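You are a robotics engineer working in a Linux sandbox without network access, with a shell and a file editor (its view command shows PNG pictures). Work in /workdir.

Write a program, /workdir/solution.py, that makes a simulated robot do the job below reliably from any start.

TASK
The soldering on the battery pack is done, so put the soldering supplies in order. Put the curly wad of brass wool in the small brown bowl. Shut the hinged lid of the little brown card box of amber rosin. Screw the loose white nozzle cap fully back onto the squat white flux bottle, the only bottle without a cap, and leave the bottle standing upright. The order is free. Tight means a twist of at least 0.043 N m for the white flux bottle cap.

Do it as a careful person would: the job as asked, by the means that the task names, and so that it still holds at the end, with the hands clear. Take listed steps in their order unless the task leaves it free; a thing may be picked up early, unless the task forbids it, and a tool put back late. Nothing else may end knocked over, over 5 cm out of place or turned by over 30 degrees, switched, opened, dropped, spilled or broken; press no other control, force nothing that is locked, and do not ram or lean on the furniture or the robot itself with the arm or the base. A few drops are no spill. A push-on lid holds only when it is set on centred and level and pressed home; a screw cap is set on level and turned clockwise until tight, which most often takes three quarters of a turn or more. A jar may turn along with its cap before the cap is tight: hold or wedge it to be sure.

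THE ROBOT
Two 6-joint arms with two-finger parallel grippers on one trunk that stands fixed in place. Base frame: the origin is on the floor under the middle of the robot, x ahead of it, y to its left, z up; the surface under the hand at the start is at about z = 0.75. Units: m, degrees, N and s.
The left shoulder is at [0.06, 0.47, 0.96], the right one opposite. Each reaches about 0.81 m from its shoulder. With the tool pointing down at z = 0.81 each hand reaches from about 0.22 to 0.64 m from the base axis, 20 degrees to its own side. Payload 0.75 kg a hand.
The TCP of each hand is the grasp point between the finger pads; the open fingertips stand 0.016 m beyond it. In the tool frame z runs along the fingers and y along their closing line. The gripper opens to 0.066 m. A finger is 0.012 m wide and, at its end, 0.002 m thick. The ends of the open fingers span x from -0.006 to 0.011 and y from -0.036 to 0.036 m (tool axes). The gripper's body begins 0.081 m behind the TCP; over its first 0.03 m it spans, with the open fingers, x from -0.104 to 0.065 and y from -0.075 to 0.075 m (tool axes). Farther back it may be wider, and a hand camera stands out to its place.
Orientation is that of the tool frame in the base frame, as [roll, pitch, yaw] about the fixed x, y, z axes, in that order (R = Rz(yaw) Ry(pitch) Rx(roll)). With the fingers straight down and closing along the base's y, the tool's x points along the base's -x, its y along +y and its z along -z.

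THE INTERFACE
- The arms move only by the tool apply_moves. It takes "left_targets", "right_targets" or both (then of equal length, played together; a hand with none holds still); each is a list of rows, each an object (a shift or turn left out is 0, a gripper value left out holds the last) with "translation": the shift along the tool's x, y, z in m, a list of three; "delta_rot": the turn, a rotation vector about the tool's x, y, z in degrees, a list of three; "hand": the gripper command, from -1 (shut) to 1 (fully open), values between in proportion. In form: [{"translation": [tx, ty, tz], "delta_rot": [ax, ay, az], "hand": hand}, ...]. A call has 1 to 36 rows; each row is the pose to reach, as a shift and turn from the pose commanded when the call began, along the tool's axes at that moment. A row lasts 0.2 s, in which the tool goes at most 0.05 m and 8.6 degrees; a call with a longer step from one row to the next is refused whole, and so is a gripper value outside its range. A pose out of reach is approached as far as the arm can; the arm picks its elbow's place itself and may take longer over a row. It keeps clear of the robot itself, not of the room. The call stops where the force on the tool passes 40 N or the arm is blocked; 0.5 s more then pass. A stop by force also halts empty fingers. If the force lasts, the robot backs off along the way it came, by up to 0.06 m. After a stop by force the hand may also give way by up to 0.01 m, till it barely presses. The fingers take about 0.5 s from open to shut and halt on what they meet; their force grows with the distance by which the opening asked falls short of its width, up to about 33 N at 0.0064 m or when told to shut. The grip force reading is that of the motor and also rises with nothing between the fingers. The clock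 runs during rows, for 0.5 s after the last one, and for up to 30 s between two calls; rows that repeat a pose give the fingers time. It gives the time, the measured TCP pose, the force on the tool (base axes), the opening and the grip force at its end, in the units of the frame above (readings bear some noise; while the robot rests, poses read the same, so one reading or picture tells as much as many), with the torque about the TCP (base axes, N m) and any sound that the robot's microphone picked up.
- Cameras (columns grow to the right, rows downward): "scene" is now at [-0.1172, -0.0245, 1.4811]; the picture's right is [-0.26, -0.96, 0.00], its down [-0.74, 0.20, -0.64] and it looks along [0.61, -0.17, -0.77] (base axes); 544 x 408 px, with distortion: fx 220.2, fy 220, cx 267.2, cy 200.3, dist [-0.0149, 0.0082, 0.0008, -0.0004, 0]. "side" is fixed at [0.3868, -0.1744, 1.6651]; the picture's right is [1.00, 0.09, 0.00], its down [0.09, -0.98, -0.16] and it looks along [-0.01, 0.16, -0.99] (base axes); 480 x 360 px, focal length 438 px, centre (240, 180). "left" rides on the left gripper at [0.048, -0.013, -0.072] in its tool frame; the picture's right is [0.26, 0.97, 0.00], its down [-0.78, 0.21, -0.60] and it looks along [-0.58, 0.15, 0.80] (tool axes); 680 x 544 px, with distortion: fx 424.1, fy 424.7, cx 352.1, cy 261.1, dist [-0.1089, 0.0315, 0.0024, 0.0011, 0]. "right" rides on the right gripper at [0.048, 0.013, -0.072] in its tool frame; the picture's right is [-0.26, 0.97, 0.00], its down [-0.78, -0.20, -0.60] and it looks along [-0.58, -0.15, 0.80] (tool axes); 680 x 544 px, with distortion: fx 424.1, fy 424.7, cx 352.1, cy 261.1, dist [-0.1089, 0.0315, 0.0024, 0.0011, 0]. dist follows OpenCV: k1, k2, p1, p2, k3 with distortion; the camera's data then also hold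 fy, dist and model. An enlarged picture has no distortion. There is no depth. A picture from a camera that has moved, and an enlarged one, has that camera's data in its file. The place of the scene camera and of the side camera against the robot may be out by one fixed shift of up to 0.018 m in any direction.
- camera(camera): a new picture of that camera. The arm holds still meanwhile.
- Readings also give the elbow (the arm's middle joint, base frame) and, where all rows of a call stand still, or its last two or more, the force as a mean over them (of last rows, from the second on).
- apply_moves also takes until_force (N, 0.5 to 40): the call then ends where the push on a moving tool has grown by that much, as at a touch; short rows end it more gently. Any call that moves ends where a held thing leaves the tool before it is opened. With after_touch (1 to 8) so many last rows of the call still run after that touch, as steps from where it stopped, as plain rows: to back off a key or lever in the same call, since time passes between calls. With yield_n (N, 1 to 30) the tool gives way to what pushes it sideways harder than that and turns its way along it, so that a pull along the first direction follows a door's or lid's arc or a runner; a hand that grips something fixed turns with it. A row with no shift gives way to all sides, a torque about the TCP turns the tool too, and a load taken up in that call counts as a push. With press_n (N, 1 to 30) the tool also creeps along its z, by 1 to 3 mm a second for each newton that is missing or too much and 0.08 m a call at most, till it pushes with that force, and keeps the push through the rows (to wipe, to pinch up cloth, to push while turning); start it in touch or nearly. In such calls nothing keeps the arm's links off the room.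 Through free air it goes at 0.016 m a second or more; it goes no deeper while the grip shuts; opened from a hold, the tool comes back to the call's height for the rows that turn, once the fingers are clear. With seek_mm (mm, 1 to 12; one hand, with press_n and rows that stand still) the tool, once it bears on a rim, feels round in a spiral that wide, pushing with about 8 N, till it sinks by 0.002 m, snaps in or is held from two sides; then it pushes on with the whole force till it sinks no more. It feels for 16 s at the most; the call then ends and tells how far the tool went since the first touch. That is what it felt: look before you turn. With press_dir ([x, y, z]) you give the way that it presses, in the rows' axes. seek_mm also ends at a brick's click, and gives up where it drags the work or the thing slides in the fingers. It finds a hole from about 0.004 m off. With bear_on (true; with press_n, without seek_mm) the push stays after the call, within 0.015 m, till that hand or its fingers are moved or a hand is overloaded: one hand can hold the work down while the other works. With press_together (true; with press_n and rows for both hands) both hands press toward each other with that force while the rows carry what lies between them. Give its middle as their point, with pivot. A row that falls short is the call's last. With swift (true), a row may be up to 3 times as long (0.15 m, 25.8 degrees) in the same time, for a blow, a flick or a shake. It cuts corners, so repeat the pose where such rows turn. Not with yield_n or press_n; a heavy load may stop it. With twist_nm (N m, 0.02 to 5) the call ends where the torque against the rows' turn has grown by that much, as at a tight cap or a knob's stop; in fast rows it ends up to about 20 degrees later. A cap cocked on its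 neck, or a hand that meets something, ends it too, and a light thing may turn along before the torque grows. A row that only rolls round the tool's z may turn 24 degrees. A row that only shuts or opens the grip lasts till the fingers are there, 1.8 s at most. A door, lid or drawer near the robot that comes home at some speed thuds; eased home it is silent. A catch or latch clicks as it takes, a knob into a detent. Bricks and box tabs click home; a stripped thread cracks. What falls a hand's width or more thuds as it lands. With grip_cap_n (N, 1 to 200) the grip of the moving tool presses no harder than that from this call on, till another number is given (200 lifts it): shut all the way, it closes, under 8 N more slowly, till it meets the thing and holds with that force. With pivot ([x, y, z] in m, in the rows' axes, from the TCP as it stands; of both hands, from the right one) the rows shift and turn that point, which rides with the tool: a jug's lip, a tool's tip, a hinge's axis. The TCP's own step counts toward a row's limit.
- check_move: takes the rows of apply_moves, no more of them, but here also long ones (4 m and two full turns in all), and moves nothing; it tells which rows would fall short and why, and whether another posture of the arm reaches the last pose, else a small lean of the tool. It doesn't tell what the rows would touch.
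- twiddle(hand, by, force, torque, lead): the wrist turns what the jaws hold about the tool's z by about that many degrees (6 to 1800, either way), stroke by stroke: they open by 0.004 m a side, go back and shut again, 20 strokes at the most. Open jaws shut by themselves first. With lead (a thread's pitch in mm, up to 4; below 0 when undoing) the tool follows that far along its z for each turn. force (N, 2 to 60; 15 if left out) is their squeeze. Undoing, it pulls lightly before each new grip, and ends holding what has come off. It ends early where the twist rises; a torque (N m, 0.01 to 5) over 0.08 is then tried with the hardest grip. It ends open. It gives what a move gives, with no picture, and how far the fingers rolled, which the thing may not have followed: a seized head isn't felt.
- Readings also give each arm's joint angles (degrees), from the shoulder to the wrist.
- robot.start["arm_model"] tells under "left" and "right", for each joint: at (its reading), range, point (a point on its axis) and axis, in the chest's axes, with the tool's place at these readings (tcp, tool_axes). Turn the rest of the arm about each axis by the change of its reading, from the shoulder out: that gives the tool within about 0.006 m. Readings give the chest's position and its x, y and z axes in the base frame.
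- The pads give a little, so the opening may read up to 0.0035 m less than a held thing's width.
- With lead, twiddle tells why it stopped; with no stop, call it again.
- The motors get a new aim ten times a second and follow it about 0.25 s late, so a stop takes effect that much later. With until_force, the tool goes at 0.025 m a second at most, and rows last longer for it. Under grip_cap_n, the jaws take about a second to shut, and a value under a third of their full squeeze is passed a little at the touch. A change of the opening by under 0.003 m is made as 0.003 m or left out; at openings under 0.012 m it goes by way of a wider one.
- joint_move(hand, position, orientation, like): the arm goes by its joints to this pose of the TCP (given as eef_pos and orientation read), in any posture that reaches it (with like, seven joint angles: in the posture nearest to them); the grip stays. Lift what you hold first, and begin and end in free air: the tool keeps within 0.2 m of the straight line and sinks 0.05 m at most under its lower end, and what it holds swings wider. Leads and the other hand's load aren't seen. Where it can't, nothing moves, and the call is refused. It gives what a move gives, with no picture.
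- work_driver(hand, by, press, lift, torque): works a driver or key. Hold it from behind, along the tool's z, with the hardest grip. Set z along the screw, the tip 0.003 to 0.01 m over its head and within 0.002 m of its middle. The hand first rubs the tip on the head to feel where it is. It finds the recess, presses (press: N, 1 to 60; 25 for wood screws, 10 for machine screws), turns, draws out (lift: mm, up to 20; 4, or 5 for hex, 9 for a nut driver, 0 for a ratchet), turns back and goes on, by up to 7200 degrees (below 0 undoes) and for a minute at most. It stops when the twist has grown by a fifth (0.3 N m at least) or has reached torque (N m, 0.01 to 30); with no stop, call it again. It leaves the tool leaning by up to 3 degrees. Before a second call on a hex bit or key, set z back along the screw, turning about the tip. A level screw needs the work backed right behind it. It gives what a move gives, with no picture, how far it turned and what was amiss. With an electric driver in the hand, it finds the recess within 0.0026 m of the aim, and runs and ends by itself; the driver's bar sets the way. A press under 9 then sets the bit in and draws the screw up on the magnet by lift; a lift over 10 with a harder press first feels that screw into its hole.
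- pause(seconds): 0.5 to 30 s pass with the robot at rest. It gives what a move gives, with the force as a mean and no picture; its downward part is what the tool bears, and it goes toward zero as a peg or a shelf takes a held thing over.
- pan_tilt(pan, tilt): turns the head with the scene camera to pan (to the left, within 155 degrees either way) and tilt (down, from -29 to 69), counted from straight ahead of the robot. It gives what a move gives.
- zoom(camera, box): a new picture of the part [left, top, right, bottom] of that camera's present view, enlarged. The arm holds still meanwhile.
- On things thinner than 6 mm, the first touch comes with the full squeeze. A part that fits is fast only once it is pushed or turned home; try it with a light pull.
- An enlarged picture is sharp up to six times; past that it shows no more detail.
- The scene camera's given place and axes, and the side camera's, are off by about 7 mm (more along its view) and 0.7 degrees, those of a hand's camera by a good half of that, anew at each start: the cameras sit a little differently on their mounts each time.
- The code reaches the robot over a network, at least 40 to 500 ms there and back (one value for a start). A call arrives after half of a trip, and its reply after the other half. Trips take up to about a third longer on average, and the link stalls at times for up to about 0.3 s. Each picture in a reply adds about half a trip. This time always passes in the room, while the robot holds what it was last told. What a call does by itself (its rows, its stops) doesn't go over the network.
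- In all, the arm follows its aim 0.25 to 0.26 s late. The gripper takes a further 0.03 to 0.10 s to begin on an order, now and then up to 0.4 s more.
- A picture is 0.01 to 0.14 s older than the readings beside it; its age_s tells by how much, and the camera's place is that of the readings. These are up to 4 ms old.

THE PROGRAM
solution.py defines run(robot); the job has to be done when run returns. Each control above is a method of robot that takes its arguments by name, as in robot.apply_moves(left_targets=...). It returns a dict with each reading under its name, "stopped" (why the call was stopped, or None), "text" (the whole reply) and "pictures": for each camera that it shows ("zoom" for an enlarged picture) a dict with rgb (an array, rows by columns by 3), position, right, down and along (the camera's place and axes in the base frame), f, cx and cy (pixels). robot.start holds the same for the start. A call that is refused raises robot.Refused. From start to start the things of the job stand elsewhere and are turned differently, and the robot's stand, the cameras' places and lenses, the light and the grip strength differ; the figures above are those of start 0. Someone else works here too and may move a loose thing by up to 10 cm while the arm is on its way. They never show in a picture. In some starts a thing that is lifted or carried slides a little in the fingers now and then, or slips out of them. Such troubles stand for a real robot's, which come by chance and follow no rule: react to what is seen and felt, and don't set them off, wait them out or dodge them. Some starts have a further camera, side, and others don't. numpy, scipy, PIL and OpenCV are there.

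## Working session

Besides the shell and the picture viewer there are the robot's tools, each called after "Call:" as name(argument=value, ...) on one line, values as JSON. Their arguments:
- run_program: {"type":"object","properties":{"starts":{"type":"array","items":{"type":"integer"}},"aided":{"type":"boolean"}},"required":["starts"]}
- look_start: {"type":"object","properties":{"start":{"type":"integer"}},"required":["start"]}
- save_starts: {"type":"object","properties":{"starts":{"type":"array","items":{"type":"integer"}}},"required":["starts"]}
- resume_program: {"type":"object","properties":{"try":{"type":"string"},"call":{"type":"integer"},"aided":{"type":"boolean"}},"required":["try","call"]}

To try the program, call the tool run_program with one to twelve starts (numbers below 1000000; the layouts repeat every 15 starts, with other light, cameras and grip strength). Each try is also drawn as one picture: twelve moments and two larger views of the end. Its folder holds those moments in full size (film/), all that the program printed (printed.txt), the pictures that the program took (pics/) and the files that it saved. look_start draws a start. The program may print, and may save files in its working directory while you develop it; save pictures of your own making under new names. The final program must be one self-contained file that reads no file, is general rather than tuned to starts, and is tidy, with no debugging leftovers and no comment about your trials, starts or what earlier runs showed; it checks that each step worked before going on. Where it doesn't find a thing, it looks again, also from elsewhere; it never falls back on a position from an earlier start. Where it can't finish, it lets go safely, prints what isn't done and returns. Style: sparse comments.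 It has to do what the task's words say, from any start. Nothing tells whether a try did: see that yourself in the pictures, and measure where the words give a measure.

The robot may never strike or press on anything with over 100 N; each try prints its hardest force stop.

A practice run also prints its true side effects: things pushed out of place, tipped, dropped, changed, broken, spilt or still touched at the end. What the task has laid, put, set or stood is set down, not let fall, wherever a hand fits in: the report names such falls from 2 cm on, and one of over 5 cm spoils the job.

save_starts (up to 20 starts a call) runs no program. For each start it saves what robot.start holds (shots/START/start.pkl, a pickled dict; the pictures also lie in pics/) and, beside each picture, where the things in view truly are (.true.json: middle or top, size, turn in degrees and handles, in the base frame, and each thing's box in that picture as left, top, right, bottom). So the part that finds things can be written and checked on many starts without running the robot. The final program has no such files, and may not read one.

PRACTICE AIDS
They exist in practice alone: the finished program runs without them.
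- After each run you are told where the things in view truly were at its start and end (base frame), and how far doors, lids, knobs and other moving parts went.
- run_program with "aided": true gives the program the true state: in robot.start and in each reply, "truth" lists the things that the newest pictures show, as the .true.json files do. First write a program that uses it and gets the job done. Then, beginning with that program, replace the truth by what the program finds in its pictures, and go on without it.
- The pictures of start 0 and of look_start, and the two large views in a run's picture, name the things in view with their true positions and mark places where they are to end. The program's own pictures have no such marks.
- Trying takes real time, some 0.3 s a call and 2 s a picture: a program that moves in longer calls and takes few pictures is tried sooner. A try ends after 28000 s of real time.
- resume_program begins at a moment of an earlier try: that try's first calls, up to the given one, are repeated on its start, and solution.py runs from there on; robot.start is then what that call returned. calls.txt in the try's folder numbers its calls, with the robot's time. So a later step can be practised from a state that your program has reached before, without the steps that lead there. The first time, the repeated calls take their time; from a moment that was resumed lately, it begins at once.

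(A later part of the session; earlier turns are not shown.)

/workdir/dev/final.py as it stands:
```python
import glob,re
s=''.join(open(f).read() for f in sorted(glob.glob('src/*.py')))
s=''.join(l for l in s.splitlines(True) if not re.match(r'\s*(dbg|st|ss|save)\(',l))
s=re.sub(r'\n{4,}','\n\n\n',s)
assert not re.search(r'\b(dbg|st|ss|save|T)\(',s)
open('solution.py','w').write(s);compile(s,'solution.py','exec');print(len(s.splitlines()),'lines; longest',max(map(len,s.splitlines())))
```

Call:
run_program(starts=[226,186], aided=true)

```text
start 226: the program ran to its end; ended at 266 s after 185 calls; force stops 0; side effects: none; picture: runs/039_start226/film.png
truly, at the start (base frame, m): brass wool wad middle [0.482, -0.034, 0.758], turned 9.0 degrees; brown scrap bowl middle [0.54, -0.311, 0.764], turned 156.0 degrees; rosin box lid middle [0.469, 0.07, 0.779], turned to 110.0 degrees (shut 0.0, open 140.0); white flux bottle middle [0.555, -0.043, 0.785], turned 172.0 degrees; red balance wire middle [0.281, 0.131, 0.798]; white balance wire middle [0.272, 0.115, 0.797]; yellow balance wire middle [0.278, 0.14, 0.795]; bare battery pack middle [0.297, 0.124, 0.773], turned -106.0 degrees; work lamp head middle [0.512, 0.243, 0.919], turned to -0.0 degrees (shut -35.0, open 35.0); grey power lead middle [0.359, 0.191, 0.779]; red power lead middle [0.225, 0.112, 0.79]; solder wire middle [0.413, 0.192, 0.78]; solder spool middle [0.425, 0.19, 0.763], turned -90.0 degrees; rosin box middle [0.45, 0.07, 0.757], turned -90.0 degrees; pink wire offcut middle [0.371, 0.2, 0.751]; steel tweezers middle [0.287, 0.251, 0.754], turned -69.0 degrees
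truly, at the end (base frame, m): brass wool wad middle [0.482, -0.034, 0.758], turned 9.0 degrees; brown scrap bowl middle [0.54, -0.311, 0.764], turned 156.0 degrees; rosin box lid middle [0.469, 0.07, 0.779], turned to 110.0 degrees (shut 0.0, open 140.0); white flux bottle middle [0.436, -0.144, 0.785], turned 48.0 degrees; work lamp head middle [0.512, 0.243, 0.919], turned to -0.0 degrees (shut -35.0, open 35.0); red balance wire middle [0.281, 0.131, 0.798]; yellow balance wire middle [0.278, 0.14, 0.795]; white balance wire middle [0.272, 0.115, 0.797]; grey power lead middle [0.359, 0.191, 0.779]; pliers handle middle [0.324, -0.273, 0.758], turned to 0.0 degrees (shut 0.0, open 32.0); tweezers leg middle [0.287, 0.237, 0.754], turned to -0.0 degrees (shut 0.0, open 5.0); combination pliers middle [0.352, -0.251, 0.758], turned -90.0 degrees; steel tweezers middle [0.287, 0.251, 0.754], turned -69.0 degrees; white flux bottle cap middle [0.436, -0.144, 0.827], turned -107.0 degrees; red power lead middle [0.225, 0.112, 0.79]; solder wire middle [0.413, 0.192, 0.78]
truly, parts that move: rosin box lid turns from 0 (shut) to 140 (open) degrees: 110 at the start, 110 to 110 on the way, 110 at the end; work lamp head turns from -35 (shut) to 35 (open) degrees: -0 at the start, -0 to -0 on the way, -0 at the end; tweezers leg turns from 0 (shut) to 5 (open) degrees: -0 at the start, -0 to -0 on the way, -0 at the end; iron switch turns from -12 (shut) to 12 (open) degrees: -12 at the start, -12 to -12 on the way, -12 at the end; pliers handle turns from 0 (shut) to 32 (open) degrees: 0 at the start, 0 to 0 on the way, 0 at the end; glue gun trigger turns from 0 (shut) to 20 (open) degrees: -0 at the start, -0 to -0 on the way, -0 at the end
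put out at [[0.614, -0.045, 0.785], 168.0, 0]
put out at [[0.637, -0.038, 0.785], 167.0, 0]

start 186: the program ran to its end; ended at 290 s after 201 calls; force stops 0; side effects: none; picture: runs/039_start186/film.png
truly, at the start (base frame, m): brass wool wad middle [0.518, -0.029, 0.758], turned -110.0 degrees; brown scrap bowl middle [0.563, -0.26, 0.764], turned 160.0 degrees; rosin box lid middle [0.519, 0.07, 0.779], turned to 110.0 degrees (shut 0.0, open 140.0); white flux bottle middle [0.603, -0.054, 0.785], turned 94.0 degrees; red balance wire middle [0.331, 0.131, 0.798]; white balance wire middle [0.322, 0.115, 0.797]; yellow balance wire middle [0.328, 0.14, 0.795]; red power lead middle [0.275, 0.112, 0.79]; bare battery pack middle [0.347, 0.124, 0.773], turned -106.0 degrees; grey power lead middle [0.409, 0.191, 0.779]; work lamp head middle [0.562, 0.244, 0.919], turned to -0.0 degrees (shut -35.0, open 35.0); solder wire middle [0.463, 0.192, 0.78]; tweezers leg middle [0.337, 0.237, 0.754], turned to -0.0 degrees (shut 0.0, open 5.0); steel tweezers middle [0.337, 0.251, 0.754], turned -69.0 degrees; pink wire offcut middle [0.421, 0.2, 0.751]; solder spool middle [0.475, 0.19, 0.763], turned -90.0 degrees
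truly, at the end (base frame, m): brass wool wad middle [0.518, -0.029, 0.758], turned -110.0 degrees; brown scrap bowl middle [0.563, -0.26, 0.764], turned 160.0 degrees; rosin box lid middle [0.519, 0.07, 0.779], turned to 110.0 degrees (shut 0.0, open 140.0); white flux bottle middle [0.499, -0.2, 0.785], turned -88.0 degrees; yellow balance wire middle [0.328, 0.14, 0.795]; red balance wire middle [0.331, 0.131, 0.798]; white balance wire middle [0.322, 0.115, 0.797]; work lamp head middle [0.562, 0.244, 0.919], turned to -0.0 degrees (shut -35.0, open 35.0); red power lead middle [0.275, 0.112, 0.79]; pliers handle middle [0.375, -0.273, 0.758], turned to 0.0 degrees (shut 0.0, open 32.0); tweezers leg middle [0.337, 0.237, 0.754], turned to -0.0 degrees (shut 0.0, open 5.0); steel tweezers middle [0.337, 0.251, 0.754], turned -69.0 degrees; combination pliers middle [0.402, -0.251, 0.758], turned -90.0 degrees; grey power lead middle [0.409, 0.191, 0.779]; white flux bottle cap middle [0.499, -0.2, 0.827], turned 169.0 degrees; iron switch middle [0.354, -0.115, 0.773], turned to -12.0 degrees (shut -12.0, open 12.0)
truly, parts that move: rosin box lid turns from 0 (shut) to 140 (open) degrees: 110 at the start, 110 to 110 on the way, 110 at the end; work lamp head turns from -35 (shut) to 35 (open) degrees: -0 at the start, -0 to -0 on the way, -0 at the end; tweezers leg turns from 0 (shut) to 5 (open) degrees: -0 at the start, -0 to -0 on the way, -0 at the end; iron switch turns from -12 (shut) to 12 (open) degrees: -12 at the start, -12 to -12 on the way, -12 at the end; pliers handle turns from 0 (shut) to 32 (open) degrees: 0 at the start, 0 to 0 on the way, 0 at the end; glue gun trigger turns from 0 (shut) to 20 (open) degrees: -0 at the start, -0 to -0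 on the way, -0 at the end
put out at [[0.649, -0.084, 0.785], 76.0, 0]
put out at [[0.68, -0.074, 0.785], 79.0, 0]
```

```bash
cd /workdir && for s in 226 186; do sed -n '/STEP cap_bottle/,$p' runs/039_start$s/dbg.txt | head -24 | cut -c1-210; echo; done; grep -h "body" runs/039*/dbg.txt | awk '{print $3}' | sort -n | head -5
```

```text
[67] STEP cap_bottle
[67] best 0.14 [42.17 27.49 70.01 -5.87 83.1  -0.06]
[70] body 1. 1. 750.67
[70] sight cap 0.22 [ 543.49 -118.44  750.  ] [-0.53 -2.72] [[0.54, -0.115, 0.768], -90.0, 0]
[70] body 1. 1. 749.23
[70] sight bottle 0.22 [643.06 -42.17 750.  ] [99.04 73.55] [[0.637, -0.038, 0.785], 167.0, 0]
[70] best 0.14 [42.9  11.06 95.09 -5.65 74.46  0.44]
[73] spot [ 456.18 -141.38  750.  ] 74.52
[73] best 2.15 [ 45.15  50.11  73.43 -81.48  18.13  84.51]
[76] body 0.81 1. 749.8
[76] sight bottle 0.03 [654.32 -44.88 750.  ] [11.26 -2.72] [[0.637, -0.038, 0.785], 167.0, 0]
[78] body 0.83 0.97 749.01
[78] sight bottle 0.03 [651.33 -44.01 750.  ] [-2.98  0.87] [[0.637, -0.038, 0.785], 167.0, 0]
[79] settled [ 1.48 -0.25  2.89]
[80] body 0.81 1. 749.53
[80] sight bottle 0.03 [651.29 -43.83 750.  ] [-0.04  0.18] [[0.637, -0.038, 0.785], 167.0, 0]
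[82] clasp p [644.32 -47.66 796.38] q5 55.6 lead [-0.01 -1.62 -0.39  0.62 -0.1  -0.63] F [1.3, -1.2, 0.1] Mz 0.09 w 0.048 12.7 
[82] best 1.65 [ 42.51  57.33  53.84 -46.76  22.3   46.3 ]
[85] hold [32.81  0.28 33.82] [-46.63  -0.54 -33.29] 0.81 [[0.443, -0.141, 0.798], 159.0, 1]
[86] down p [ 449.58 -141.51  797.04] q5 138.11 lead [ 0.05 -0.18 -0.48 -1.14  0.39  1.  ] F [-4.5, -9.4, 6.9] Mz 0.1 w 0.0477 12.3 
[90] body 0.98 0.58 751.12
[90] sight bottle 0.03 [ 454.71 -141.24  750.  ] [-3.23 -1.21] [[0.443, -0.141, 0.785], 159.0, 0]
[90] best 0.14 [42.65 10.67 95.71 -5.7  74.63  0.48]
[93] spot [ 507.49 -215.17  750.  ] 45.14

[71] STEP cap_bottle
[71] best 0.16 [36.17 34.72 57.14  1.7  88.46  1.72]
[74] body 1. 1. 751.99
[74] sight cap 0.22 [ 586.32 -114.59  750.  ] [ 2.74 -0.06] [[0.59, -0.115, 0.768], -90.0, 0]
[74] body 1. 1. 751.01
[74] sight bottle 0.22 [675.89 -75.33 750.  ] [92.31 39.19] [[0.68, -0.074, 0.785], 79.0, 0]
[74] best 0.15 [35.43 10.86 94.39  1.88 74.84  2.36]
[77] spot [ 500.61 -203.14  750.  ] 45.38
[77] best 3.63 [  25.45   51.59   72.19   90.47   18.61 -101.81]
[80] body 0.97 0.88 747.22
[80] sight bottle 0.03 [677.07 -76.93 750.  ] [ 1.17 -1.6 ] [[0.68, -0.074, 0.785], 79.0, 0]
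[82] body 0.88 1. 750.08
[82] sight bottle 0.03 [677.65 -76.09 750.  ] [0.59 0.84] [[0.68, -0.074, 0.785], 79.0, 0]
[82] settled [-0.67 -0.34  4.49]
[83] body 0.91 1. 750.28
[83] sight bottle 0.03 [678.1  -76.46 750.  ] [ 0.44 -0.36] [[0.68, -0.074, 0.785], 79.0, 0]
[85] clasp p [671.09 -83.95 796.44] q5 -77.37 lead [ 0.04 -1.75 -0.17  0.13 -0.07 -0.2 ] F [-3.0, -0.8, 0.0] Mz -0.36 w 0.0475 11.5 
[85] best 1.7 [ 27.06  58.05  54.02  56.95  20.46 -65.5 ]
[88] hold [33.89  0.08 34.06] [-47.75   0.02 -31.66] 0.89 [[0.508, -0.201, 0.798], 93.0, 1]
[89] down p [ 497.75 -211.42  796.05] q5 -148.27 lead [-0.07 -0.33 -0.82 -0.2   0.46  0.36] F [-12.1, -3.2, 9.0] Mz -0.1 w 0.0475 12. 
[93] body 0.99 0.58 748.28
[93] sight bottle 0.03 [ 503.85 -202.87  750.  ] [1.13 0.18] [[0.507, -0.2, 0.785], 93.0, 0]
[93] best 0.15 [36.83 10.72 95.09  1.76 74.16  2.5 ]
[96] spot [ 448.8  -131.79  750.  ] 42.75

0.81
0.81
0.83
0.83
0.84
```

```bash
cd /workdir && python3 dev/final.py && cp solution.py solution_040.py
```

```text
1312 lines; longest 118
```

Call:
run_program(starts=[236,237,238,239,240,241,242,243,244,245,246,247])

```text
start 236: the program ran to its end; ended at 343 s after 189 calls; force stops 0; side effects: none; picture: runs/040_start236/film.png
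truly, at the start (base frame, m): brass wool wad middle [0.502, -0.107, 0.758], turned -178.0 degrees; brown scrap bowl middle [0.549, -0.317, 0.764], turned -85.0 degrees; rosin box lid middle [0.519, 0.07, 0.779], turned to 110.0 degrees (shut 0.0, open 140.0); white flux bottle middle [0.574, -0.044, 0.785], turned -87.0 degrees; white balance wire middle [0.322, 0.115, 0.797]; red balance wire middle [0.331, 0.131, 0.798]; red power lead middle [0.275, 0.112, 0.79]; yellow balance wire middle [0.328, 0.14, 0.795]; iron switch middle [0.354, -0.115, 0.773], turned to -12.0 degrees (shut -12.0, open 12.0); bare battery pack middle [0.347, 0.124, 0.773], turned -106.0 degrees; soldering iron middle [0.378, -0.067, 0.76], turned -118.0 degrees; grey power lead middle [0.409, 0.191, 0.779]; work lamp head middle [0.562, 0.244, 0.919], turned to -0.0 degrees (shut -35.0, open 35.0); combination pliers middle [0.402, -0.251, 0.758], turned -90.0 degrees; tweezers leg middle [0.337, 0.237, 0.754], turned to -0.0 degrees (shut 0.0, open 5.0); steel tweezers middle [0.337, 0.251, 0.754], turned -69.0 degrees
truly, at the end (base frame, m): brass wool wad middle [0.555, -0.317, 0.773], turned 162.0 degrees; brown scrap bowl middle [0.55, -0.317, 0.764], turned -85.0 degrees; rosin box lid middle [0.497, 0.07, 0.765], turned to -0.0 degrees (shut 0.0, open 140.0); white flux bottle middle [0.479, -0.167, 0.785], turned 76.0 degrees; yellow balance wire middle [0.328, 0.14, 0.795]; red balance wire middle [0.331, 0.131, 0.798]; work lamp head middle [0.562, 0.244, 0.919], turned to -0.0 degrees (shut -35.0, open 35.0); white balance wire middle [0.322, 0.115, 0.797]; red power lead middle [0.275, 0.112, 0.79]; pliers handle middle [0.375, -0.273, 0.758], turned to 0.0 degrees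 (shut 0.0, open 32.0); tweezers leg middle [0.337, 0.237, 0.754], turned to -0.0 degrees (shut 0.0, open 5.0); steel tweezers middle [0.337, 0.251, 0.754], turned -69.0 degrees; white flux bottle cap middle [0.479, -0.167, 0.827], turned -122.0 degrees; combination pliers middle [0.402, -0.251, 0.758], turned -90.0 degrees; grey power lead middle [0.409, 0.191, 0.779]; iron switch middle [0.354, -0.115, 0.773], turned to -12.0 degrees (shut -12.0, open 12.0)
truly, parts that move: rosin box lid turns from 0 (shut) to 140 (open) degrees: 110 at the start, -0 to 110 on the way, -0 at the end; iron switch turns from -12 (shut) to 12 (open) degrees: -12 at the start, -12 to -12 on the way, -12 at the end; work lamp head turns from -35 (shut) to 35 (open) degrees: -0 at the start, -0 to -0 on the way, -0 at the end; tweezers leg turns from 0 (shut) to 5 (open) degrees: -0 at the start, -0 to -0 on the way, -0 at the end; pliers handle turns from 0 (shut) to 32 (open) degrees: 0 at the start, 0 to 0 on the way, 0 at the end; glue gun trigger turns from 0 (shut) to 20 (open) degrees: -0 at the start, -0 to -0 on the way, -0 at the end

start 237: the program ran to its end; ended at 326 s after 192 calls; force stops 0; side effects: none; picture: runs/040_start237/film.png
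truly, at the start (base frame, m): brass wool wad middle [0.434, -0.117, 0.758], turned -90.0 degrees; brown scrap bowl middle [0.546, -0.28, 0.764], turned 163.0 degrees; rosin box lid middle [0.469, 0.02, 0.779], turned to 110.0 degrees (shut 0.0, open 140.0); white flux bottle middle [0.512, -0.072, 0.785], turned -4.0 degrees; red balance wire middle [0.281, 0.081, 0.798]; white balance wire middle [0.272, 0.065, 0.797]; yellow balance wire middle [0.278, 0.09, 0.795]; red power lead middle [0.225, 0.062, 0.79]; bare battery pack middle [0.297, 0.074, 0.773], turned -106.0 degrees; grey power lead middle [0.359, 0.141, 0.779]; work lamp head middle [0.512, 0.193, 0.919], turned to -0.0 degrees (shut -35.0, open 35.0); iron switch middle [0.304, -0.165, 0.773], turned to -12.0 degrees (shut -12.0, open 12.0); combination pliers middle [0.352, -0.301, 0.758], turned -90.0 degrees; solder wire middle [0.413, 0.142, 0.78]; soldering iron middle [0.328, -0.117, 0.76], turned -118.0 degrees; tweezers leg middle [0.287, 0.187, 0.754], turned to -0.0 degrees (shut 0.0, open 5.0)
truly, at the end (base frame, m): brass wool wad middle [0.552, -0.276, 0.769], turned -130.0 degrees; brown scrap bowl middle [0.549, -0.279, 0.764], turned 161.0 degrees; rosin box lid middle [0.448, 0.02, 0.765], turned to -0.0 degrees (shut 0.0, open 140.0); white flux bottle middle [0.439, -0.126, 0.785], turned 140.0 degrees; work lamp head middle [0.512, 0.193, 0.919], turned to -0.0 degrees (shut -35.0, open 35.0); iron switch middle [0.304, -0.165, 0.773], turned to -12.0 degrees (shut -12.0, open 12.0); combination pliers middle [0.352, -0.301, 0.758], turned -90.0 degrees; pliers handle middle [0.324, -0.323, 0.758], turned to 0.0 degrees (shut 0.0, open 32.0); test bulb middle [0.471,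 0.454, 0.876], turned -88.0 degrees; direct socket middle [0.414, 0.382, 0.805], turned -88.0 degrees; white flux bottle cap middle [0.439, -0.126, 0.827], turned 142.0 degrees; grey spare knob middle [0.366, 0.39, 0.785], turned to -0.0 degrees (shut -135.0, open 135.0); yellow balance wire middle [0.278, 0.09, 0.795]; red balance wire middle [0.281, 0.081, 0.798]; steel tweezers middle [0.287, 0.201, 0.754], turned -69.0 degrees; tweezers leg middle [0.287, 0.187, 0.754], turned to -0.0 degrees (shut 0.0, open 5.0)
truly, parts that move: rosin box lid turns from 0 (shut) to 140 (open) degrees: 110 at the start, -0 to 110 on the way, -0 at the end; work lamp head turns from -35 (shut) to 35 (open) degrees: -0 at the start, -0 to -0 on the way, -0 at the end; iron switch turns from -12 (shut) to 12 (open) degrees: -12 at the start, -12 to -12 on the way, -12 at the end; tweezers leg turns from 0 (shut) to 5 (open) degrees: -0 at the start, -0 to -0 on the way, -0 at the end; pliers handle turns from 0 (shut) to 32 (open) degrees: 0 at the start, 0 to 0 on the way, 0 at the end; grey spare knob turns from -135 (shut) to 135 (open) degrees: -0 at the start, -0 to -0 on the way, -0 at the end; glue gun trigger turns from 0 (shut) to 20 (open) degrees: -0 at the start, -0 to -0 on the way, -0 at the end

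start 238: the program ran to its end; ended at 886 s after 586 calls; force stops 0; side effects: none; picture: runs/040_start238/film.png
truly, at the start (base frame, m): brass wool wad middle [0.479, -0.089, 0.758], turned 162.0 degrees; brown scrap bowl middle [0.569, -0.199, 0.764], turned -89.0 degrees; rosin box lid middle [0.469, 0.07, 0.779], turned to 110.0 degrees (shut 0.0, open 140.0); white flux bottle middle [0.567, -0.058, 0.785], turned 58.0 degrees; red balance wire middle [0.281, 0.131, 0.798]; white balance wire middle [0.272, 0.115, 0.797]; yellow balance wire middle [0.278, 0.14, 0.795]; bare battery pack middle [0.297, 0.124, 0.773], turned -106.0 degrees; red power lead middle [0.225, 0.112, 0.79]; grey power lead middle [0.359, 0.191, 0.779]; work lamp head middle [0.512, 0.244, 0.919], turned to -0.0 degrees (shut -35.0, open 35.0); solder wire middle [0.413, 0.192, 0.78]; rosin box middle [0.45, 0.07, 0.757], turned -90.0 degrees; solder spool middle [0.425, 0.19, 0.763], turned -90.0 degrees; pink wire offcut middle [0.371, 0.2, 0.751]; iron switch middle [0.304, -0.115, 0.773], turned to -12.0 degrees (shut -12.0, open 12.0)
truly, at the end (base frame, m): brass wool wad middle [0.581, -0.182, 0.77], turned 7.0 degrees; brown scrap bowl middle [0.558, -0.182, 0.764], turned -92.0 degrees; rosin box lid middle [0.447, 0.069, 0.765], turned to -0.0 degrees (shut 0.0, open 140.0); white flux bottle middle [0.445, -0.131, 0.785], turned -42.0 degrees; work lamp head middle [0.512, 0.244, 0.919], turned to -0.0 degrees (shut -35.0, open 35.0); red balance wire middle [0.281, 0.131, 0.798]; yellow balance wire middle [0.278, 0.14, 0.795]; white balance wire middle [0.272, 0.115, 0.797]; grey power lead middle [0.359, 0.191, 0.779]; pliers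 handle middle [0.325, -0.273, 0.758], turned to 0.0 degrees (shut 0.0, open 32.0); combination pliers middle [0.352, -0.251, 0.758], turned -90.0 degrees; tweezers leg middle [0.287, 0.237, 0.754], turned to -0.0 degrees (shut 0.0, open 5.0); steel tweezers middle [0.287, 0.251, 0.754], turned -69.0 degrees; red power lead middle [0.225, 0.112, 0.79]; white flux bottle cap middle [0.445, -0.131, 0.827], turned -173.0 degrees; solder wire middle [0.413, 0.192, 0.78]
truly, parts that move: rosin box lid turns from 0 (shut) to 140 (open) degrees: 110 at the start, -0 to 110 on the way, -0 at the end; work lamp head turns from -35 (shut) to 35 (open) degrees: -0 at the start, -0 to -0 on the way, -0 at the end; iron switch turns from -12 (shut) to 12 (open) degrees: -12 at the start, -12 to -12 on the way, -12 at the end; pliers handle turns from 0 (shut) to 32 (open) degrees: 0 at the start, 0 to 0 on the way, 0 at the end; tweezers leg turns from 0 (shut) to 5 (open) degrees: -0 at the start, -0 to -0 on the way, -0 at the end; glue gun trigger turns from 0 (shut) to 20 (open) degrees: -0 at the start, -0 to -0 on the way, -0 at the end
Not done: the wool is not in the bowl (the wool could not be gripped).

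start 239: the program ran to its end; ended at 377 s after 213 calls; force stops 0; side effects: none; picture: runs/040_start239/film.png
truly, at the start (base frame, m): brass wool wad middle [0.51, -0.103, 0.758], turned 13.0 degrees; brown scrap bowl middle [0.549, -0.26, 0.764], turned -4.0 degrees; rosin box lid middle [0.519, 0.07, 0.779], turned to 110.0 degrees (shut 0.0, open 140.0); white flux bottle middle [0.603, -0.043, 0.785], turned 107.0 degrees; white balance wire middle [0.322, 0.115, 0.797]; grey power lead middle [0.409, 0.191, 0.779]; work lamp head middle [0.562, 0.243, 0.919], turned to -0.0 degrees (shut -35.0, open 35.0); bare battery pack middle [0.347, 0.124, 0.773], turned -106.0 degrees; solder wire middle [0.463, 0.192, 0.78]; red power lead middle [0.275, 0.112, 0.79]; pink wire offcut middle [0.421, 0.2, 0.751]; solder spool middle [0.475, 0.19, 0.763], turned -90.0 degrees; steel tweezers middle [0.337, 0.251, 0.754], turned -69.0 degrees; tweezers leg middle [0.337, 0.237, 0.754], turned to -0.0 degrees (shut 0.0, open 5.0); battery case lid middle [0.452, 0.272, 0.765], turned 88.0 degrees; rosin box middle [0.5, 0.07, 0.757], turned -90.0 degrees
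truly, at the end (base frame, m): brass wool wad middle [0.547, -0.26, 0.77], turned -19.0 degrees; brown scrap bowl middle [0.549, -0.261, 0.764], turned -4.0 degrees; rosin box lid middle [0.497, 0.069, 0.765], turned to -0.0 degrees (shut 0.0, open 140.0); white flux bottle middle [0.448, -0.147, 0.785], turned 80.0 degrees; work lamp head middle [0.562, 0.243, 0.919], turned to -0.0 degrees (shut -35.0, open 35.0); white balance wire middle [0.322, 0.115, 0.797]; red power lead middle [0.275, 0.112, 0.79]; white flux bottle cap middle [0.448, -0.147, 0.827], turned 97.0 degrees; pliers handle middle [0.374, -0.273, 0.758], turned to 0.0 degrees (shut 0.0, open 32.0); tweezers leg middle [0.337, 0.237, 0.754], turned to -0.0 degrees (shut 0.0, open 5.0); steel tweezers middle [0.337, 0.251, 0.754], turned -69.0 degrees; combination pliers middle [0.402, -0.251, 0.758], turned -90.0 degrees; grey power lead middle [0.409, 0.191, 0.779]; bare battery pack middle [0.347, 0.124, 0.773], turned -106.0 degrees; iron switch middle [0.354, -0.115, 0.773], turned to -12.0 degrees (shut -12.0, open 12.0); solder wire middle [0.463, 0.192, 0.78]
truly, parts that move: rosin box lid turns from 0 (shut) to 140 (open) degrees: 110 at the start, -0 to 110 on the way, -0 at the end; work lamp head turns from -35 (shut) to 35 (open) degrees: -0 at the start, -0 to -0 on the way, -0 at the end; tweezers leg turns from 0 (shut) to 5 (open) degrees: -0 at the start, -0 to -0 on the way, -0 at the end; iron switch turns from -12 (shut) to 12 (open) degrees: -12 at the start, -12 to -12 on the way, -12 at the end; pliers handle turns from 0 (shut) to 32 (open) degrees: 0 at the start, 0 to 0 on the way, 0 at the end; glue gun trigger turns from 0 (shut) to 20 (open) degrees: -0 at the start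, -0 to -0 on the way, -0 at the end

start 240: the program ran to its end; ended at 286 s after 196 calls; force stops 0; side effects: none; picture: runs/040_start240/film.png
truly, at the start (base frame, m): brass wool wad middle [0.479, -0.039, 0.758], turned 97.0 degrees; brown scrap bowl middle [0.516, -0.245, 0.764], turned -114.0 degrees; rosin box lid middle [0.469, 0.07, 0.779], turned to 110.0 degrees (shut 0.0, open 140.0); white flux bottle middle [0.567, -0.031, 0.785], turned 132.0 degrees; white balance wire middle [0.272, 0.115, 0.797]; red balance wire middle [0.281, 0.131, 0.798]; yellow balance wire middle [0.278, 0.14, 0.795]; red power lead middle [0.225, 0.112, 0.79]; combination pliers middle [0.352, -0.251, 0.758], turned -90.0 degrees; iron switch middle [0.304, -0.115, 0.773], turned to -12.0 degrees (shut -12.0, open 12.0); pliers handle middle [0.324, -0.273, 0.758], turned to 0.0 degrees (shut 0.0, open 32.0); bare battery pack middle [0.297, 0.124, 0.773], turned -106.0 degrees; soldering iron middle [0.328, -0.067, 0.76], turned -118.0 degrees; grey power lead middle [0.359, 0.191, 0.779]; work lamp head middle [0.512, 0.243, 0.919], turned to -0.0 degrees (shut -35.0, open 35.0); solder wire middle [0.413, 0.192, 0.78]
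truly, at the end (base frame, m): brass wool wad middle [0.517, -0.251, 0.773], turned 84.0 degrees; brown scrap bowl middle [0.517, -0.246, 0.764], turned -113.0 degrees; rosin box lid middle [0.447, 0.069, 0.765], turned to -0.0 degrees (shut 0.0, open 140.0); white flux bottle middle [0.431, -0.122, 0.785], turned 175.0 degrees; work lamp head middle [0.512, 0.243, 0.919], turned to -0.0 degrees (shut -35.0, open 35.0); red balance wire middle [0.281, 0.131, 0.798]; yellow balance wire middle [0.278, 0.14, 0.795]; white balance wire middle [0.272, 0.115, 0.797]; pliers handle middle [0.324, -0.273, 0.758], turned to 0.0 degrees (shut 0.0, open 32.0); grey power lead middle [0.359, 0.191, 0.779]; combination pliers middle [0.352, -0.251, 0.758], turned -90.0 degrees; tweezers leg middle [0.287, 0.237, 0.754], turned to -0.0 degrees (shut 0.0, open 5.0); steel tweezers middle [0.287, 0.251, 0.754], turned -69.0 degrees; white flux bottle cap middle [0.431, -0.122, 0.827], turned 114.0 degrees; red power lead middle [0.225, 0.112, 0.79]; iron switch middle [0.304, -0.115, 0.773], turned to -12.0 degrees (shut -12.0, open 12.0)
truly, parts that move: rosin box lid turns from 0 (shut) to 140 (open) degrees: 110 at the start, -0 to 110 on the way, -0 at the end; iron switch turns from -12 (shut) to 12 (open) degrees: -12 at the start, -12 to -12 on the way, -12 at the end; pliers handle turns from 0 (shut) to 32 (open) degrees: 0 at the start, 0 to 0 on the way, 0 at the end; work lamp head turns from -35 (shut) to 35 (open) degrees: -0 at the start, -0 to -0 on the way, -0 at the end; tweezers leg turns from 0 (shut) to 5 (open) degrees: -0 at the start, -0 to -0 on the way, -0 at the end; glue gun trigger turns from 0 (shut) to 20 (open) degrees: -0 at the start, -0 to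 -0 on the way, -0 at the end

start 241: the program ran to its end; ended at 326 s after 193 calls; force stops 0; side effects: none; picture: runs/040_start241/film.png
truly, at the start (base frame, m): brass wool wad middle [0.482, -0.034, 0.758], turned 9.0 degrees; brown scrap bowl middle [0.54, -0.311, 0.764], turned 156.0 degrees; rosin box lid middle [0.469, 0.07, 0.779], turned to 110.0 degrees (shut 0.0, open 140.0); white flux bottle middle [0.555, -0.043, 0.785], turned 172.0 degrees; white balance wire middle [0.272, 0.115, 0.797]; red balance wire middle [0.281, 0.131, 0.798]; yellow balance wire middle [0.278, 0.14, 0.795]; red power lead middle [0.225, 0.112, 0.79]; bare battery pack middle [0.297, 0.124, 0.773], turned -106.0 degrees; iron switch middle [0.304, -0.115, 0.773], turned to -12.0 degrees (shut -12.0, open 12.0); work lamp head middle [0.512, 0.244, 0.919], turned to -0.0 degrees (shut -35.0, open 35.0); grey power lead middle [0.359, 0.191, 0.779]; soldering iron middle [0.328, -0.067, 0.76], turned -118.0 degrees; solder wire middle [0.413, 0.192, 0.78]; combination pliers middle [0.352, -0.251, 0.758], turned -90.0 degrees; tweezers leg middle [0.287, 0.237, 0.754], turned to -0.0 degrees (shut 0.0, open 5.0)
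truly, at the end (base frame, m): brass wool wad middle [0.54, -0.31, 0.77], turned -39.0 degrees; brown scrap bowl middle [0.541, -0.311, 0.764], turned 156.0 degrees; rosin box lid middle [0.447, 0.069, 0.765], turned to -0.0 degrees (shut 0.0, open 140.0); white flux bottle middle [0.478, -0.193, 0.785], turned 76.0 degrees; work lamp head middle [0.512, 0.244, 0.919], turned to -0.0 degrees (shut -35.0, open 35.0); red balance wire middle [0.281, 0.131, 0.798]; yellow balance wire middle [0.278, 0.14, 0.795]; white balance wire middle [0.272, 0.115, 0.797]; grey power lead middle [0.359, 0.191, 0.779]; pliers handle middle [0.325, -0.273, 0.758], turned to 0.0 degrees (shut 0.0, open 32.0); tweezers leg middle [0.287, 0.237, 0.754], turned to -0.0 degrees (shut 0.0, open 5.0); steel tweezers middle [0.287, 0.251, 0.754], turned -69.0 degrees; combination pliers middle [0.352, -0.251, 0.758], turned -90.0 degrees; red power lead middle [0.225, 0.112, 0.79]; solder wire middle [0.413, 0.192, 0.78]; white flux bottle cap middle [0.478, -0.193, 0.827], turned -153.0 degrees
truly, parts that move: rosin box lid turns from 0 (shut) to 140 (open) degrees: 110 at the start, -0 to 110 on the way, -0 at the end; iron switch turns from -12 (shut) to 12 (open) degrees: -12 at the start, -12 to -12 on the way, -12 at the end; work lamp head turns from -35 (shut) to 35 (open) degrees: -0 at the start, -0 to -0 on the way, -0 at the end; tweezers leg turns from 0 (shut) to 5 (open) degrees: -0 at the start, -0 to -0 on the way, -0 at the end; pliers handle turns from 0 (shut) to 32 (open) degrees: 0 at the start, 0 to 0 on the way, 0 at the end; glue gun trigger turns from 0 (shut) to 20 (open) degrees: -0 at the start, -0 to -0 on the way, -0 at the end

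start 242: the program ran to its end; ended at 332 s after 188 calls; force stops 0; side effects: none; picture: runs/040_start242/film.png
truly, at the start (base frame, m): brass wool wad middle [0.434, -0.117, 0.758], turned -90.0 degrees; brown scrap bowl middle [0.527, -0.325, 0.764], turned 69.0 degrees; rosin box lid middle [0.469, 0.02, 0.779], turned to 110.0 degrees (shut 0.0, open 140.0); white flux bottle middle [0.516, -0.092, 0.785], turned 15.0 degrees; iron switch middle [0.304, -0.165, 0.773], turned to -12.0 degrees (shut -12.0, open 12.0); soldering iron middle [0.328, -0.117, 0.76], turned -118.0 degrees; red balance wire middle [0.281, 0.081, 0.798]; white balance wire middle [0.272, 0.065, 0.797]; combination pliers middle [0.352, -0.301, 0.758], turned -90.0 degrees; yellow balance wire middle [0.278, 0.09, 0.795]; red power lead middle [0.225, 0.062, 0.79]; pliers handle middle [0.324, -0.323, 0.758], turned to 0.0 degrees (shut 0.0, open 32.0); bare battery pack middle [0.297, 0.074, 0.773], turned -106.0 degrees; white flux bottle cap middle [0.54, -0.165, 0.768], turned -90.0 degrees; work lamp head middle [0.512, 0.193, 0.919], turned to -0.0 degrees (shut -35.0, open 35.0); grey power lead middle [0.359, 0.141, 0.779]
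truly, at the end (base frame, m): brass wool wad middle [0.526, -0.319, 0.77], turned -133.0 degrees; brown scrap bowl middle [0.527, -0.325, 0.764], turned 69.0 degrees; rosin box lid middle [0.448, 0.019, 0.765], turned to -0.0 degrees (shut 0.0, open 140.0); white flux bottle middle [0.45, -0.135, 0.785], turned -52.0 degrees; work lamp head middle [0.512, 0.193, 0.919], turned to -0.0 degrees (shut -35.0, open 35.0); iron switch middle [0.304, -0.165, 0.773], turned to -12.0 degrees (shut -12.0, open 12.0); test bulb middle [0.471, 0.454, 0.876], turned -88.0 degrees; combination pliers middle [0.352, -0.301, 0.758], turned -90.0 degrees; pliers handle middle [0.324, -0.323, 0.758], turned to 0.0 degrees (shut 0.0, open 32.0); direct socket middle [0.414, 0.382, 0.805], turned -88.0 degrees; grey spare knob middle [0.366, 0.39, 0.785], turned to -0.0 degrees (shut -135.0, open 135.0); yellow balance wire middle [0.278, 0.09, 0.795]; red balance wire middle [0.281, 0.081, 0.798]; steel tweezers middle [0.287, 0.201, 0.754], turned -69.0 degrees; tweezers leg middle [0.287, 0.187, 0.754], turned to -0.0 degrees (shut 0.0, open 5.0); grey power lead middle [0.359, 0.141, 0.779]
truly, parts that move: rosin box lid turns from 0 (shut) to 140 (open) degrees: 110 at the start, -0 to 110 on the way, -0 at the end; iron switch turns from -12 (shut) to 12 (open) degrees: -12 at the start, -12 to -12 on the way, -12 at the end; pliers handle turns from 0 (shut) to 32 (open) degrees: 0 at the start, 0 to 0 on the way, 0 at the end; work lamp head turns from -35 (shut) to 35 (open) degrees: -0 at the start, -0 to -0 on the way, -0 at the end; grey spare knob turns from -135 (shut) to 135 (open) degrees: -0 at the start, -0 to -0 on the way, -0 at the end; tweezers leg turns from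 0 (shut) to 5 (open) degrees: -0 at the start, -0 to -0 on the way, -0 at the end; glue gun trigger turns from 0 (shut) to 20 (open) degrees: -0 at the start, -0 to -0 on the way, -0 at the end

start 243: the program ran to its end; ended at 290 s after 216 calls; force stops 0; side effects: none; picture: runs/040_start243/film.png
truly, at the start (base frame, m): brass wool wad middle [0.469, -0.04, 0.758], turned -77.0 degrees; brown scrap bowl middle [0.565, -0.246, 0.764], turned -45.0 degrees; rosin box lid middle [0.469, 0.07, 0.779], turned to 110.0 degrees (shut 0.0, open 140.0); white flux bottle middle [0.557, -0.043, 0.785], turned 173.0 degrees; red balance wire middle [0.281, 0.131, 0.798]; yellow balance wire middle [0.278, 0.14, 0.795]; white balance wire middle [0.272, 0.115, 0.797]; work lamp head middle [0.512, 0.244, 0.919], turned to -0.0 degrees (shut -35.0, open 35.0); grey power lead middle [0.359, 0.191, 0.779]; red power lead middle [0.225, 0.112, 0.79]; bare battery pack middle [0.297, 0.124, 0.773], turned -106.0 degrees; solder wire middle [0.413, 0.192, 0.78]; iron switch middle [0.304, -0.115, 0.773], turned to -12.0 degrees (shut -12.0, open 12.0); soldering iron middle [0.328, -0.067, 0.76], turned -118.0 degrees; solder spool middle [0.425, 0.19, 0.763], turned -90.0 degrees; pink wire offcut middle [0.371, 0.2, 0.751]
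truly, at the end (base frame, m): brass wool wad middle [0.566, -0.245, 0.772], turned -100.0 degrees; brown scrap bowl middle [0.565, -0.246, 0.764], turned -45.0 degrees; rosin box lid middle [0.447, 0.069, 0.765], turned to -0.0 degrees (shut 0.0, open 140.0); white flux bottle middle [0.438, -0.116, 0.785], turned 69.0 degrees; work lamp head middle [0.512, 0.244, 0.919], turned to -0.0 degrees (shut -35.0, open 35.0); red balance wire middle [0.281, 0.131, 0.798]; yellow balance wire middle [0.278, 0.14, 0.795]; white balance wire middle [0.272, 0.115, 0.797]; grey power lead middle [0.359, 0.191, 0.779]; pliers handle middle [0.325, -0.273, 0.758], turned to 0.0 degrees (shut 0.0, open 32.0); combination pliers middle [0.352, -0.251, 0.758], turned -90.0 degrees; tweezers leg middle [0.287, 0.237, 0.754], turned to -0.0 degrees (shut 0.0, open 5.0); steel tweezers middle [0.287, 0.251, 0.754], turned -69.0 degrees; red power lead middle [0.225, 0.112, 0.79]; white flux bottle cap middle [0.438, -0.116, 0.827], turned -164.0 degrees; solder wire middle [0.413, 0.192, 0.78]
truly, parts that move: rosin box lid turns from 0 (shut) to 140 (open) degrees: 110 at the start, -0 to 110 on the way, -0 at the end; work lamp head turns from -35 (shut) to 35 (open) degrees: -0 at the start, -0 to -0 on the way, -0 at the end; iron switch turns from -12 (shut) to 12 (open) degrees: -12 at the start, -12 to -12 on the way, -12 at the end; pliers handle turns from 0 (shut) to 32 (open) degrees: 0 at the start, 0 to 0 on the way, 0 at the end; tweezers leg turns from 0 (shut) to 5 (open) degrees: -0 at the start, -0 to -0 on the way, -0 at the end; glue gun trigger turns from 0 (shut) to 20 (open) degrees: -0 at the start, -0 to -0 on the way, -0 at the end

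start 244: the program ran to its end; ended at 283 s after 191 calls; force stops 0; side effects: none; picture: runs/040_start244/film.png
truly, at the start (base frame, m): brass wool wad middle [0.443, -0.08, 0.758], turned -76.0 degrees; brown scrap bowl middle [0.564, -0.208, 0.764], turned -129.0 degrees; rosin box lid middle [0.469, 0.07, 0.779], turned to 110.0 degrees (shut 0.0, open 140.0); white flux bottle middle [0.543, -0.048, 0.785], turned 158.0 degrees; work lamp head middle [0.512, 0.243, 0.919], turned to -0.0 degrees (shut -35.0, open 35.0); red balance wire middle [0.281, 0.131, 0.798]; white balance wire middle [0.272, 0.115, 0.797]; yellow balance wire middle [0.278, 0.14, 0.795]; red power lead middle [0.225, 0.112, 0.79]; bare battery pack middle [0.297, 0.124, 0.773], turned -106.0 degrees; grey power lead middle [0.359, 0.191, 0.779]; iron switch middle [0.304, -0.115, 0.773], turned to -12.0 degrees (shut -12.0, open 12.0); solder wire middle [0.413, 0.192, 0.78]; soldering iron middle [0.328, -0.067, 0.76], turned -118.0 degrees; combination pliers middle [0.352, -0.251, 0.758], turned -90.0 degrees; solder spool middle [0.425, 0.19, 0.763], turned -90.0 degrees
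truly, at the end (base frame, m): brass wool wad middle [0.569, -0.207, 0.773], turned -91.0 degrees; brown scrap bowl middle [0.566, -0.207, 0.764], turned -129.0 degrees; rosin box lid middle [0.447, 0.069, 0.765], turned to -0.0 degrees (shut 0.0, open 140.0); white flux bottle middle [0.438, -0.126, 0.785], turned 53.0 degrees; work lamp head middle [0.512, 0.243, 0.919], turned to -0.0 degrees (shut -35.0, open 35.0); yellow balance wire middle [0.278, 0.14, 0.795]; red balance wire middle [0.281, 0.131, 0.798]; pliers handle middle [0.324, -0.273, 0.758], turned to 0.0 degrees (shut 0.0, open 32.0); white balance wire middle [0.272, 0.115, 0.797]; combination pliers middle [0.352, -0.251, 0.758], turned -90.0 degrees; grey power lead middle [0.359, 0.191, 0.779]; white flux bottle cap middle [0.438, -0.126, 0.827], turned -164.0 degrees; tweezers leg middle [0.287, 0.237, 0.754], turned to -0.0 degrees (shut 0.0, open 5.0); steel tweezers middle [0.287, 0.251, 0.754], turned -69.0 degrees; red power lead middle [0.225, 0.112, 0.79]; iron switch middle [0.304, -0.115, 0.773], turned to -12.0 degrees (shut -12.0, open 12.0)
truly, parts that move: rosin box lid turns from 0 (shut) to 140 (open) degrees: 110 at the start, -0 to 110 on the way, -0 at the end; work lamp head turns from -35 (shut) to 35 (open) degrees: -0 at the start, -0 to -0 on the way, -0 at the end; iron switch turns from -12 (shut) to 12 (open) degrees: -12 at the start, -12 to -12 on the way, -12 at the end; pliers handle turns from 0 (shut) to 32 (open) degrees: 0 at the start, 0 to 0 on the way, 0 at the end; tweezers leg turns from 0 (shut) to 5 (open) degrees: -0 at the start, -0 to -0 on the way, -0 at the end; glue gun trigger turns from 0 (shut) to 20 (open) degrees: -0 at the start, -0 to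 -0 on the way, -0 at the end

start 245: the program ran to its end; ended at 269 s after 193 calls; force stops 0; side effects: none; picture: runs/040_start245/film.png
truly, at the start (base frame, m): brass wool wad middle [0.445, -0.048, 0.758], turned -156.0 degrees; brown scrap bowl middle [0.568, -0.283, 0.764], turned -91.0 degrees; rosin box lid middle [0.469, 0.07, 0.779], turned to 110.0 degrees (shut 0.0, open 140.0); white flux bottle middle [0.527, -0.054, 0.785], turned 88.0 degrees; red balance wire middle [0.281, 0.131, 0.798]; white balance wire middle [0.272, 0.115, 0.797]; yellow balance wire middle [0.278, 0.14, 0.795]; work lamp head middle [0.512, 0.243, 0.919], turned to -0.0 degrees (shut -35.0, open 35.0); bare battery pack middle [0.297, 0.124, 0.773], turned -106.0 degrees; grey power lead middle [0.359, 0.191, 0.779]; iron switch middle [0.304, -0.115, 0.773], turned to -12.0 degrees (shut -12.0, open 12.0); combination pliers middle [0.352, -0.251, 0.758], turned -90.0 degrees; solder wire middle [0.413, 0.192, 0.78]; pliers handle middle [0.324, -0.273, 0.758], turned to 0.0 degrees (shut 0.0, open 32.0); soldering iron middle [0.328, -0.067, 0.76], turned -118.0 degrees; rosin box middle [0.45, 0.07, 0.757], turned -90.0 degrees
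truly, at the end (base frame, m): brass wool wad middle [0.573, -0.285, 0.773], turned -173.0 degrees; brown scrap bowl middle [0.57, -0.285, 0.764], turned -92.0 degrees; rosin box lid middle [0.446, 0.069, 0.765], turned to -0.0 degrees (shut 0.0, open 140.0); white flux bottle middle [0.43, -0.133, 0.785], turned -67.0 degrees; work lamp head middle [0.512, 0.243, 0.919], turned to -0.0 degrees (shut -35.0, open 35.0); yellow balance wire middle [0.278, 0.14, 0.795]; red balance wire middle [0.281, 0.131, 0.798]; white balance wire middle [0.272, 0.115, 0.797]; grey power lead middle [0.359, 0.191, 0.779]; pliers handle middle [0.324, -0.273, 0.758], turned to 0.0 degrees (shut 0.0, open 32.0); combination pliers middle [0.352, -0.251, 0.758], turned -90.0 degrees; tweezers leg middle [0.287, 0.237, 0.754], turned to -0.0 degrees (shut 0.0, open 5.0); steel tweezers middle [0.287, 0.251, 0.754], turned -69.0 degrees; white flux bottle cap middle [0.43, -0.133, 0.827], turned -170.0 degrees; solder wire middle [0.413, 0.192, 0.78]; iron switch middle [0.304, -0.115, 0.773], turned to -12.0 degrees (shut -12.0, open 12.0)
truly, parts that move: rosin box lid turns from 0 (shut) to 140 (open) degrees: 110 at the start, -0 to 110 on the way, -0 at the end; work lamp head turns from -35 (shut) to 35 (open) degrees: -0 at the start, -0 to -0 on the way, -0 at the end; iron switch turns from -12 (shut) to 12 (open) degrees: -12 at the start, -12 to -12 on the way, -12 at the end; pliers handle turns from 0 (shut) to 32 (open) degrees: 0 at the start, 0 to 0 on the way, 0 at the end; tweezers leg turns from 0 (shut) to 5 (open) degrees: -0 at the start, -0 to -0 on the way, -0 at the end; glue gun trigger turns from 0 (shut) to 20 (open) degrees: -0 at the start, -0 to -0 on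 the way, -0 at the end

start 246: the program ran to its end; ended at 286 s after 198 calls; force stops 0; side effects: none; picture: runs/040_start246/film.png
truly, at the start (base frame, m): brass wool wad middle [0.518, -0.029, 0.758], turned -110.0 degrees; brown scrap bowl middle [0.563, -0.26, 0.764], turned 160.0 degrees; rosin box lid middle [0.519, 0.07, 0.779], turned to 110.0 degrees (shut 0.0, open 140.0); white flux bottle middle [0.603, -0.054, 0.785], turned 94.0 degrees; white balance wire middle [0.322, 0.115, 0.797]; red balance wire middle [0.331, 0.131, 0.798]; yellow balance wire middle [0.328, 0.14, 0.795]; red power lead middle [0.275, 0.112, 0.79]; bare battery pack middle [0.347, 0.124, 0.773], turned -106.0 degrees; grey power lead middle [0.409, 0.191, 0.779]; work lamp head middle [0.562, 0.243, 0.919], turned to -0.0 degrees (shut -35.0, open 35.0); solder wire middle [0.463, 0.192, 0.78]; iron switch middle [0.354, -0.115, 0.773], turned to -12.0 degrees (shut -12.0, open 12.0); pink wire offcut middle [0.421, 0.2, 0.751]; tweezers leg middle [0.337, 0.237, 0.754], turned to -0.0 degrees (shut 0.0, open 5.0); steel tweezers middle [0.337, 0.251, 0.754], turned -69.0 degrees
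truly, at the end (base frame, m): brass wool wad middle [0.569, -0.255, 0.77], turned -137.0 degrees; brown scrap bowl middle [0.565, -0.26, 0.764], turned 159.0 degrees; rosin box lid middle [0.497, 0.069, 0.765], turned to -0.0 degrees (shut 0.0, open 140.0); white flux bottle middle [0.469, -0.156, 0.785], turned -39.0 degrees; yellow balance wire middle [0.328, 0.14, 0.795]; red balance wire middle [0.331, 0.131, 0.798]; white balance wire middle [0.322, 0.115, 0.797]; work lamp head middle [0.562, 0.243, 0.919], turned to -0.0 degrees (shut -35.0, open 35.0); red power lead middle [0.275, 0.112, 0.79]; pliers handle middle [0.374, -0.273, 0.758], turned to 0.0 degrees (shut 0.0, open 32.0); tweezers leg middle [0.337, 0.237, 0.754], turned to -0.0 degrees (shut 0.0, open 5.0); white flux bottle cap middle [0.469, -0.156, 0.827], turned -44.0 degrees; steel tweezers middle [0.337, 0.251, 0.754], turned -69.0 degrees; combination pliers middle [0.402, -0.251, 0.758], turned -90.0 degrees; grey power lead middle [0.409, 0.191, 0.779]; iron switch middle [0.354, -0.115, 0.773], turned to -12.0 degrees (shut -12.0, open 12.0)
truly, parts that move: rosin box lid turns from 0 (shut) to 140 (open) degrees: 110 at the start, -0 to 110 on the way, -0 at the end; work lamp head turns from -35 (shut) to 35 (open) degrees: -0 at the start, -0 to -0 on the way, -0 at the end; iron switch turns from -12 (shut) to 12 (open) degrees: -12 at the start, -12 to -12 on the way, -12 at the end; tweezers leg turns from 0 (shut) to 5 (open) degrees: -0 at the start, -0 to -0 on the way, -0 at the end; pliers handle turns from 0 (shut) to 32 (open) degrees: 0 at the start, 0 to 0 on the way, 0 at the end; glue gun trigger turns from 0 (shut) to 20 (open) degrees: -0 at the start, -0 to -0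 on the way, -0 at the end

start 247: the program ran to its end; ended at 312 s after 185 calls; force stops 0; side effects: none; picture: runs/040_start247/film.png
truly, at the start (base frame, m): brass wool wad middle [0.444, -0.084, 0.758], turned -108.0 degrees; brown scrap bowl middle [0.504, -0.295, 0.764], turned 176.0 degrees; rosin box lid middle [0.469, 0.07, 0.779], turned to 110.0 degrees (shut 0.0, open 140.0); white flux bottle middle [0.542, -0.06, 0.785], turned -68.0 degrees; red balance wire middle [0.281, 0.131, 0.798]; white balance wire middle [0.272, 0.115, 0.797]; yellow balance wire middle [0.278, 0.14, 0.795]; work lamp head middle [0.512, 0.243, 0.919], turned to -0.0 degrees (shut -35.0, open 35.0); bare battery pack middle [0.297, 0.124, 0.773], turned -106.0 degrees; grey power lead middle [0.359, 0.191, 0.779]; red power lead middle [0.225, 0.112, 0.79]; solder wire middle [0.413, 0.192, 0.78]; solder spool middle [0.425, 0.19, 0.763], turned -90.0 degrees; pink wire offcut middle [0.371, 0.2, 0.751]; rosin box middle [0.45, 0.07, 0.757], turned -90.0 degrees; steel tweezers middle [0.287, 0.251, 0.754], turned -69.0 degrees
truly, at the end (base frame, m): brass wool wad middle [0.511, -0.295, 0.772], turned -129.0 degrees; brown scrap bowl middle [0.508, -0.296, 0.764], turned 178.0 degrees; rosin box lid middle [0.447, 0.069, 0.765], turned to -0.0 degrees (shut 0.0, open 140.0); white flux bottle middle [0.442, -0.123, 0.785], turned -140.0 degrees; work lamp head middle [0.512, 0.243, 0.919], turned to -0.0 degrees (shut -35.0, open 35.0); yellow balance wire middle [0.278, 0.14, 0.795]; red balance wire middle [0.281, 0.131, 0.798]; pliers handle middle [0.324, -0.273, 0.758], turned to 0.0 degrees (shut 0.0, open 32.0); white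 balance wire middle [0.272, 0.115, 0.797]; combination pliers middle [0.352, -0.251, 0.758], turned -90.0 degrees; grey power lead middle [0.359, 0.191, 0.779]; tweezers leg middle [0.287, 0.237, 0.754], turned to -0.0 degrees (shut 0.0, open 5.0); steel tweezers middle [0.287, 0.251, 0.754], turned -69.0 degrees; white flux bottle cap middle [0.442, -0.123, 0.827], turned -112.0 degrees; red power lead middle [0.225, 0.112, 0.79]; iron switch middle [0.304, -0.115, 0.773], turned to -12.0 degrees (shut -12.0, open 12.0)
truly, parts that move: rosin box lid turns from 0 (shut) to 140 (open) degrees: 110 at the start, -0 to 110 on the way, -0 at the end; work lamp head turns from -35 (shut) to 35 (open) degrees: -0 at the start, -0 to -0 on the way, -0 at the end; iron switch turns from -12 (shut) to 12 (open) degrees: -12 at the start, -12 to -12 on the way, -12 at the end; pliers handle turns from 0 (shut) to 32 (open) degrees: 0 at the start, 0 to 0 on the way, 0 at the end; tweezers leg turns from 0 (shut) to 5 (open) degrees: -0 at the start, -0 to -0 on the way, -0 at the end; glue gun trigger turns from 0 (shut) to 20 (open) degrees: -0 at the start, -0 to -0 on the way, -0 at the end
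```

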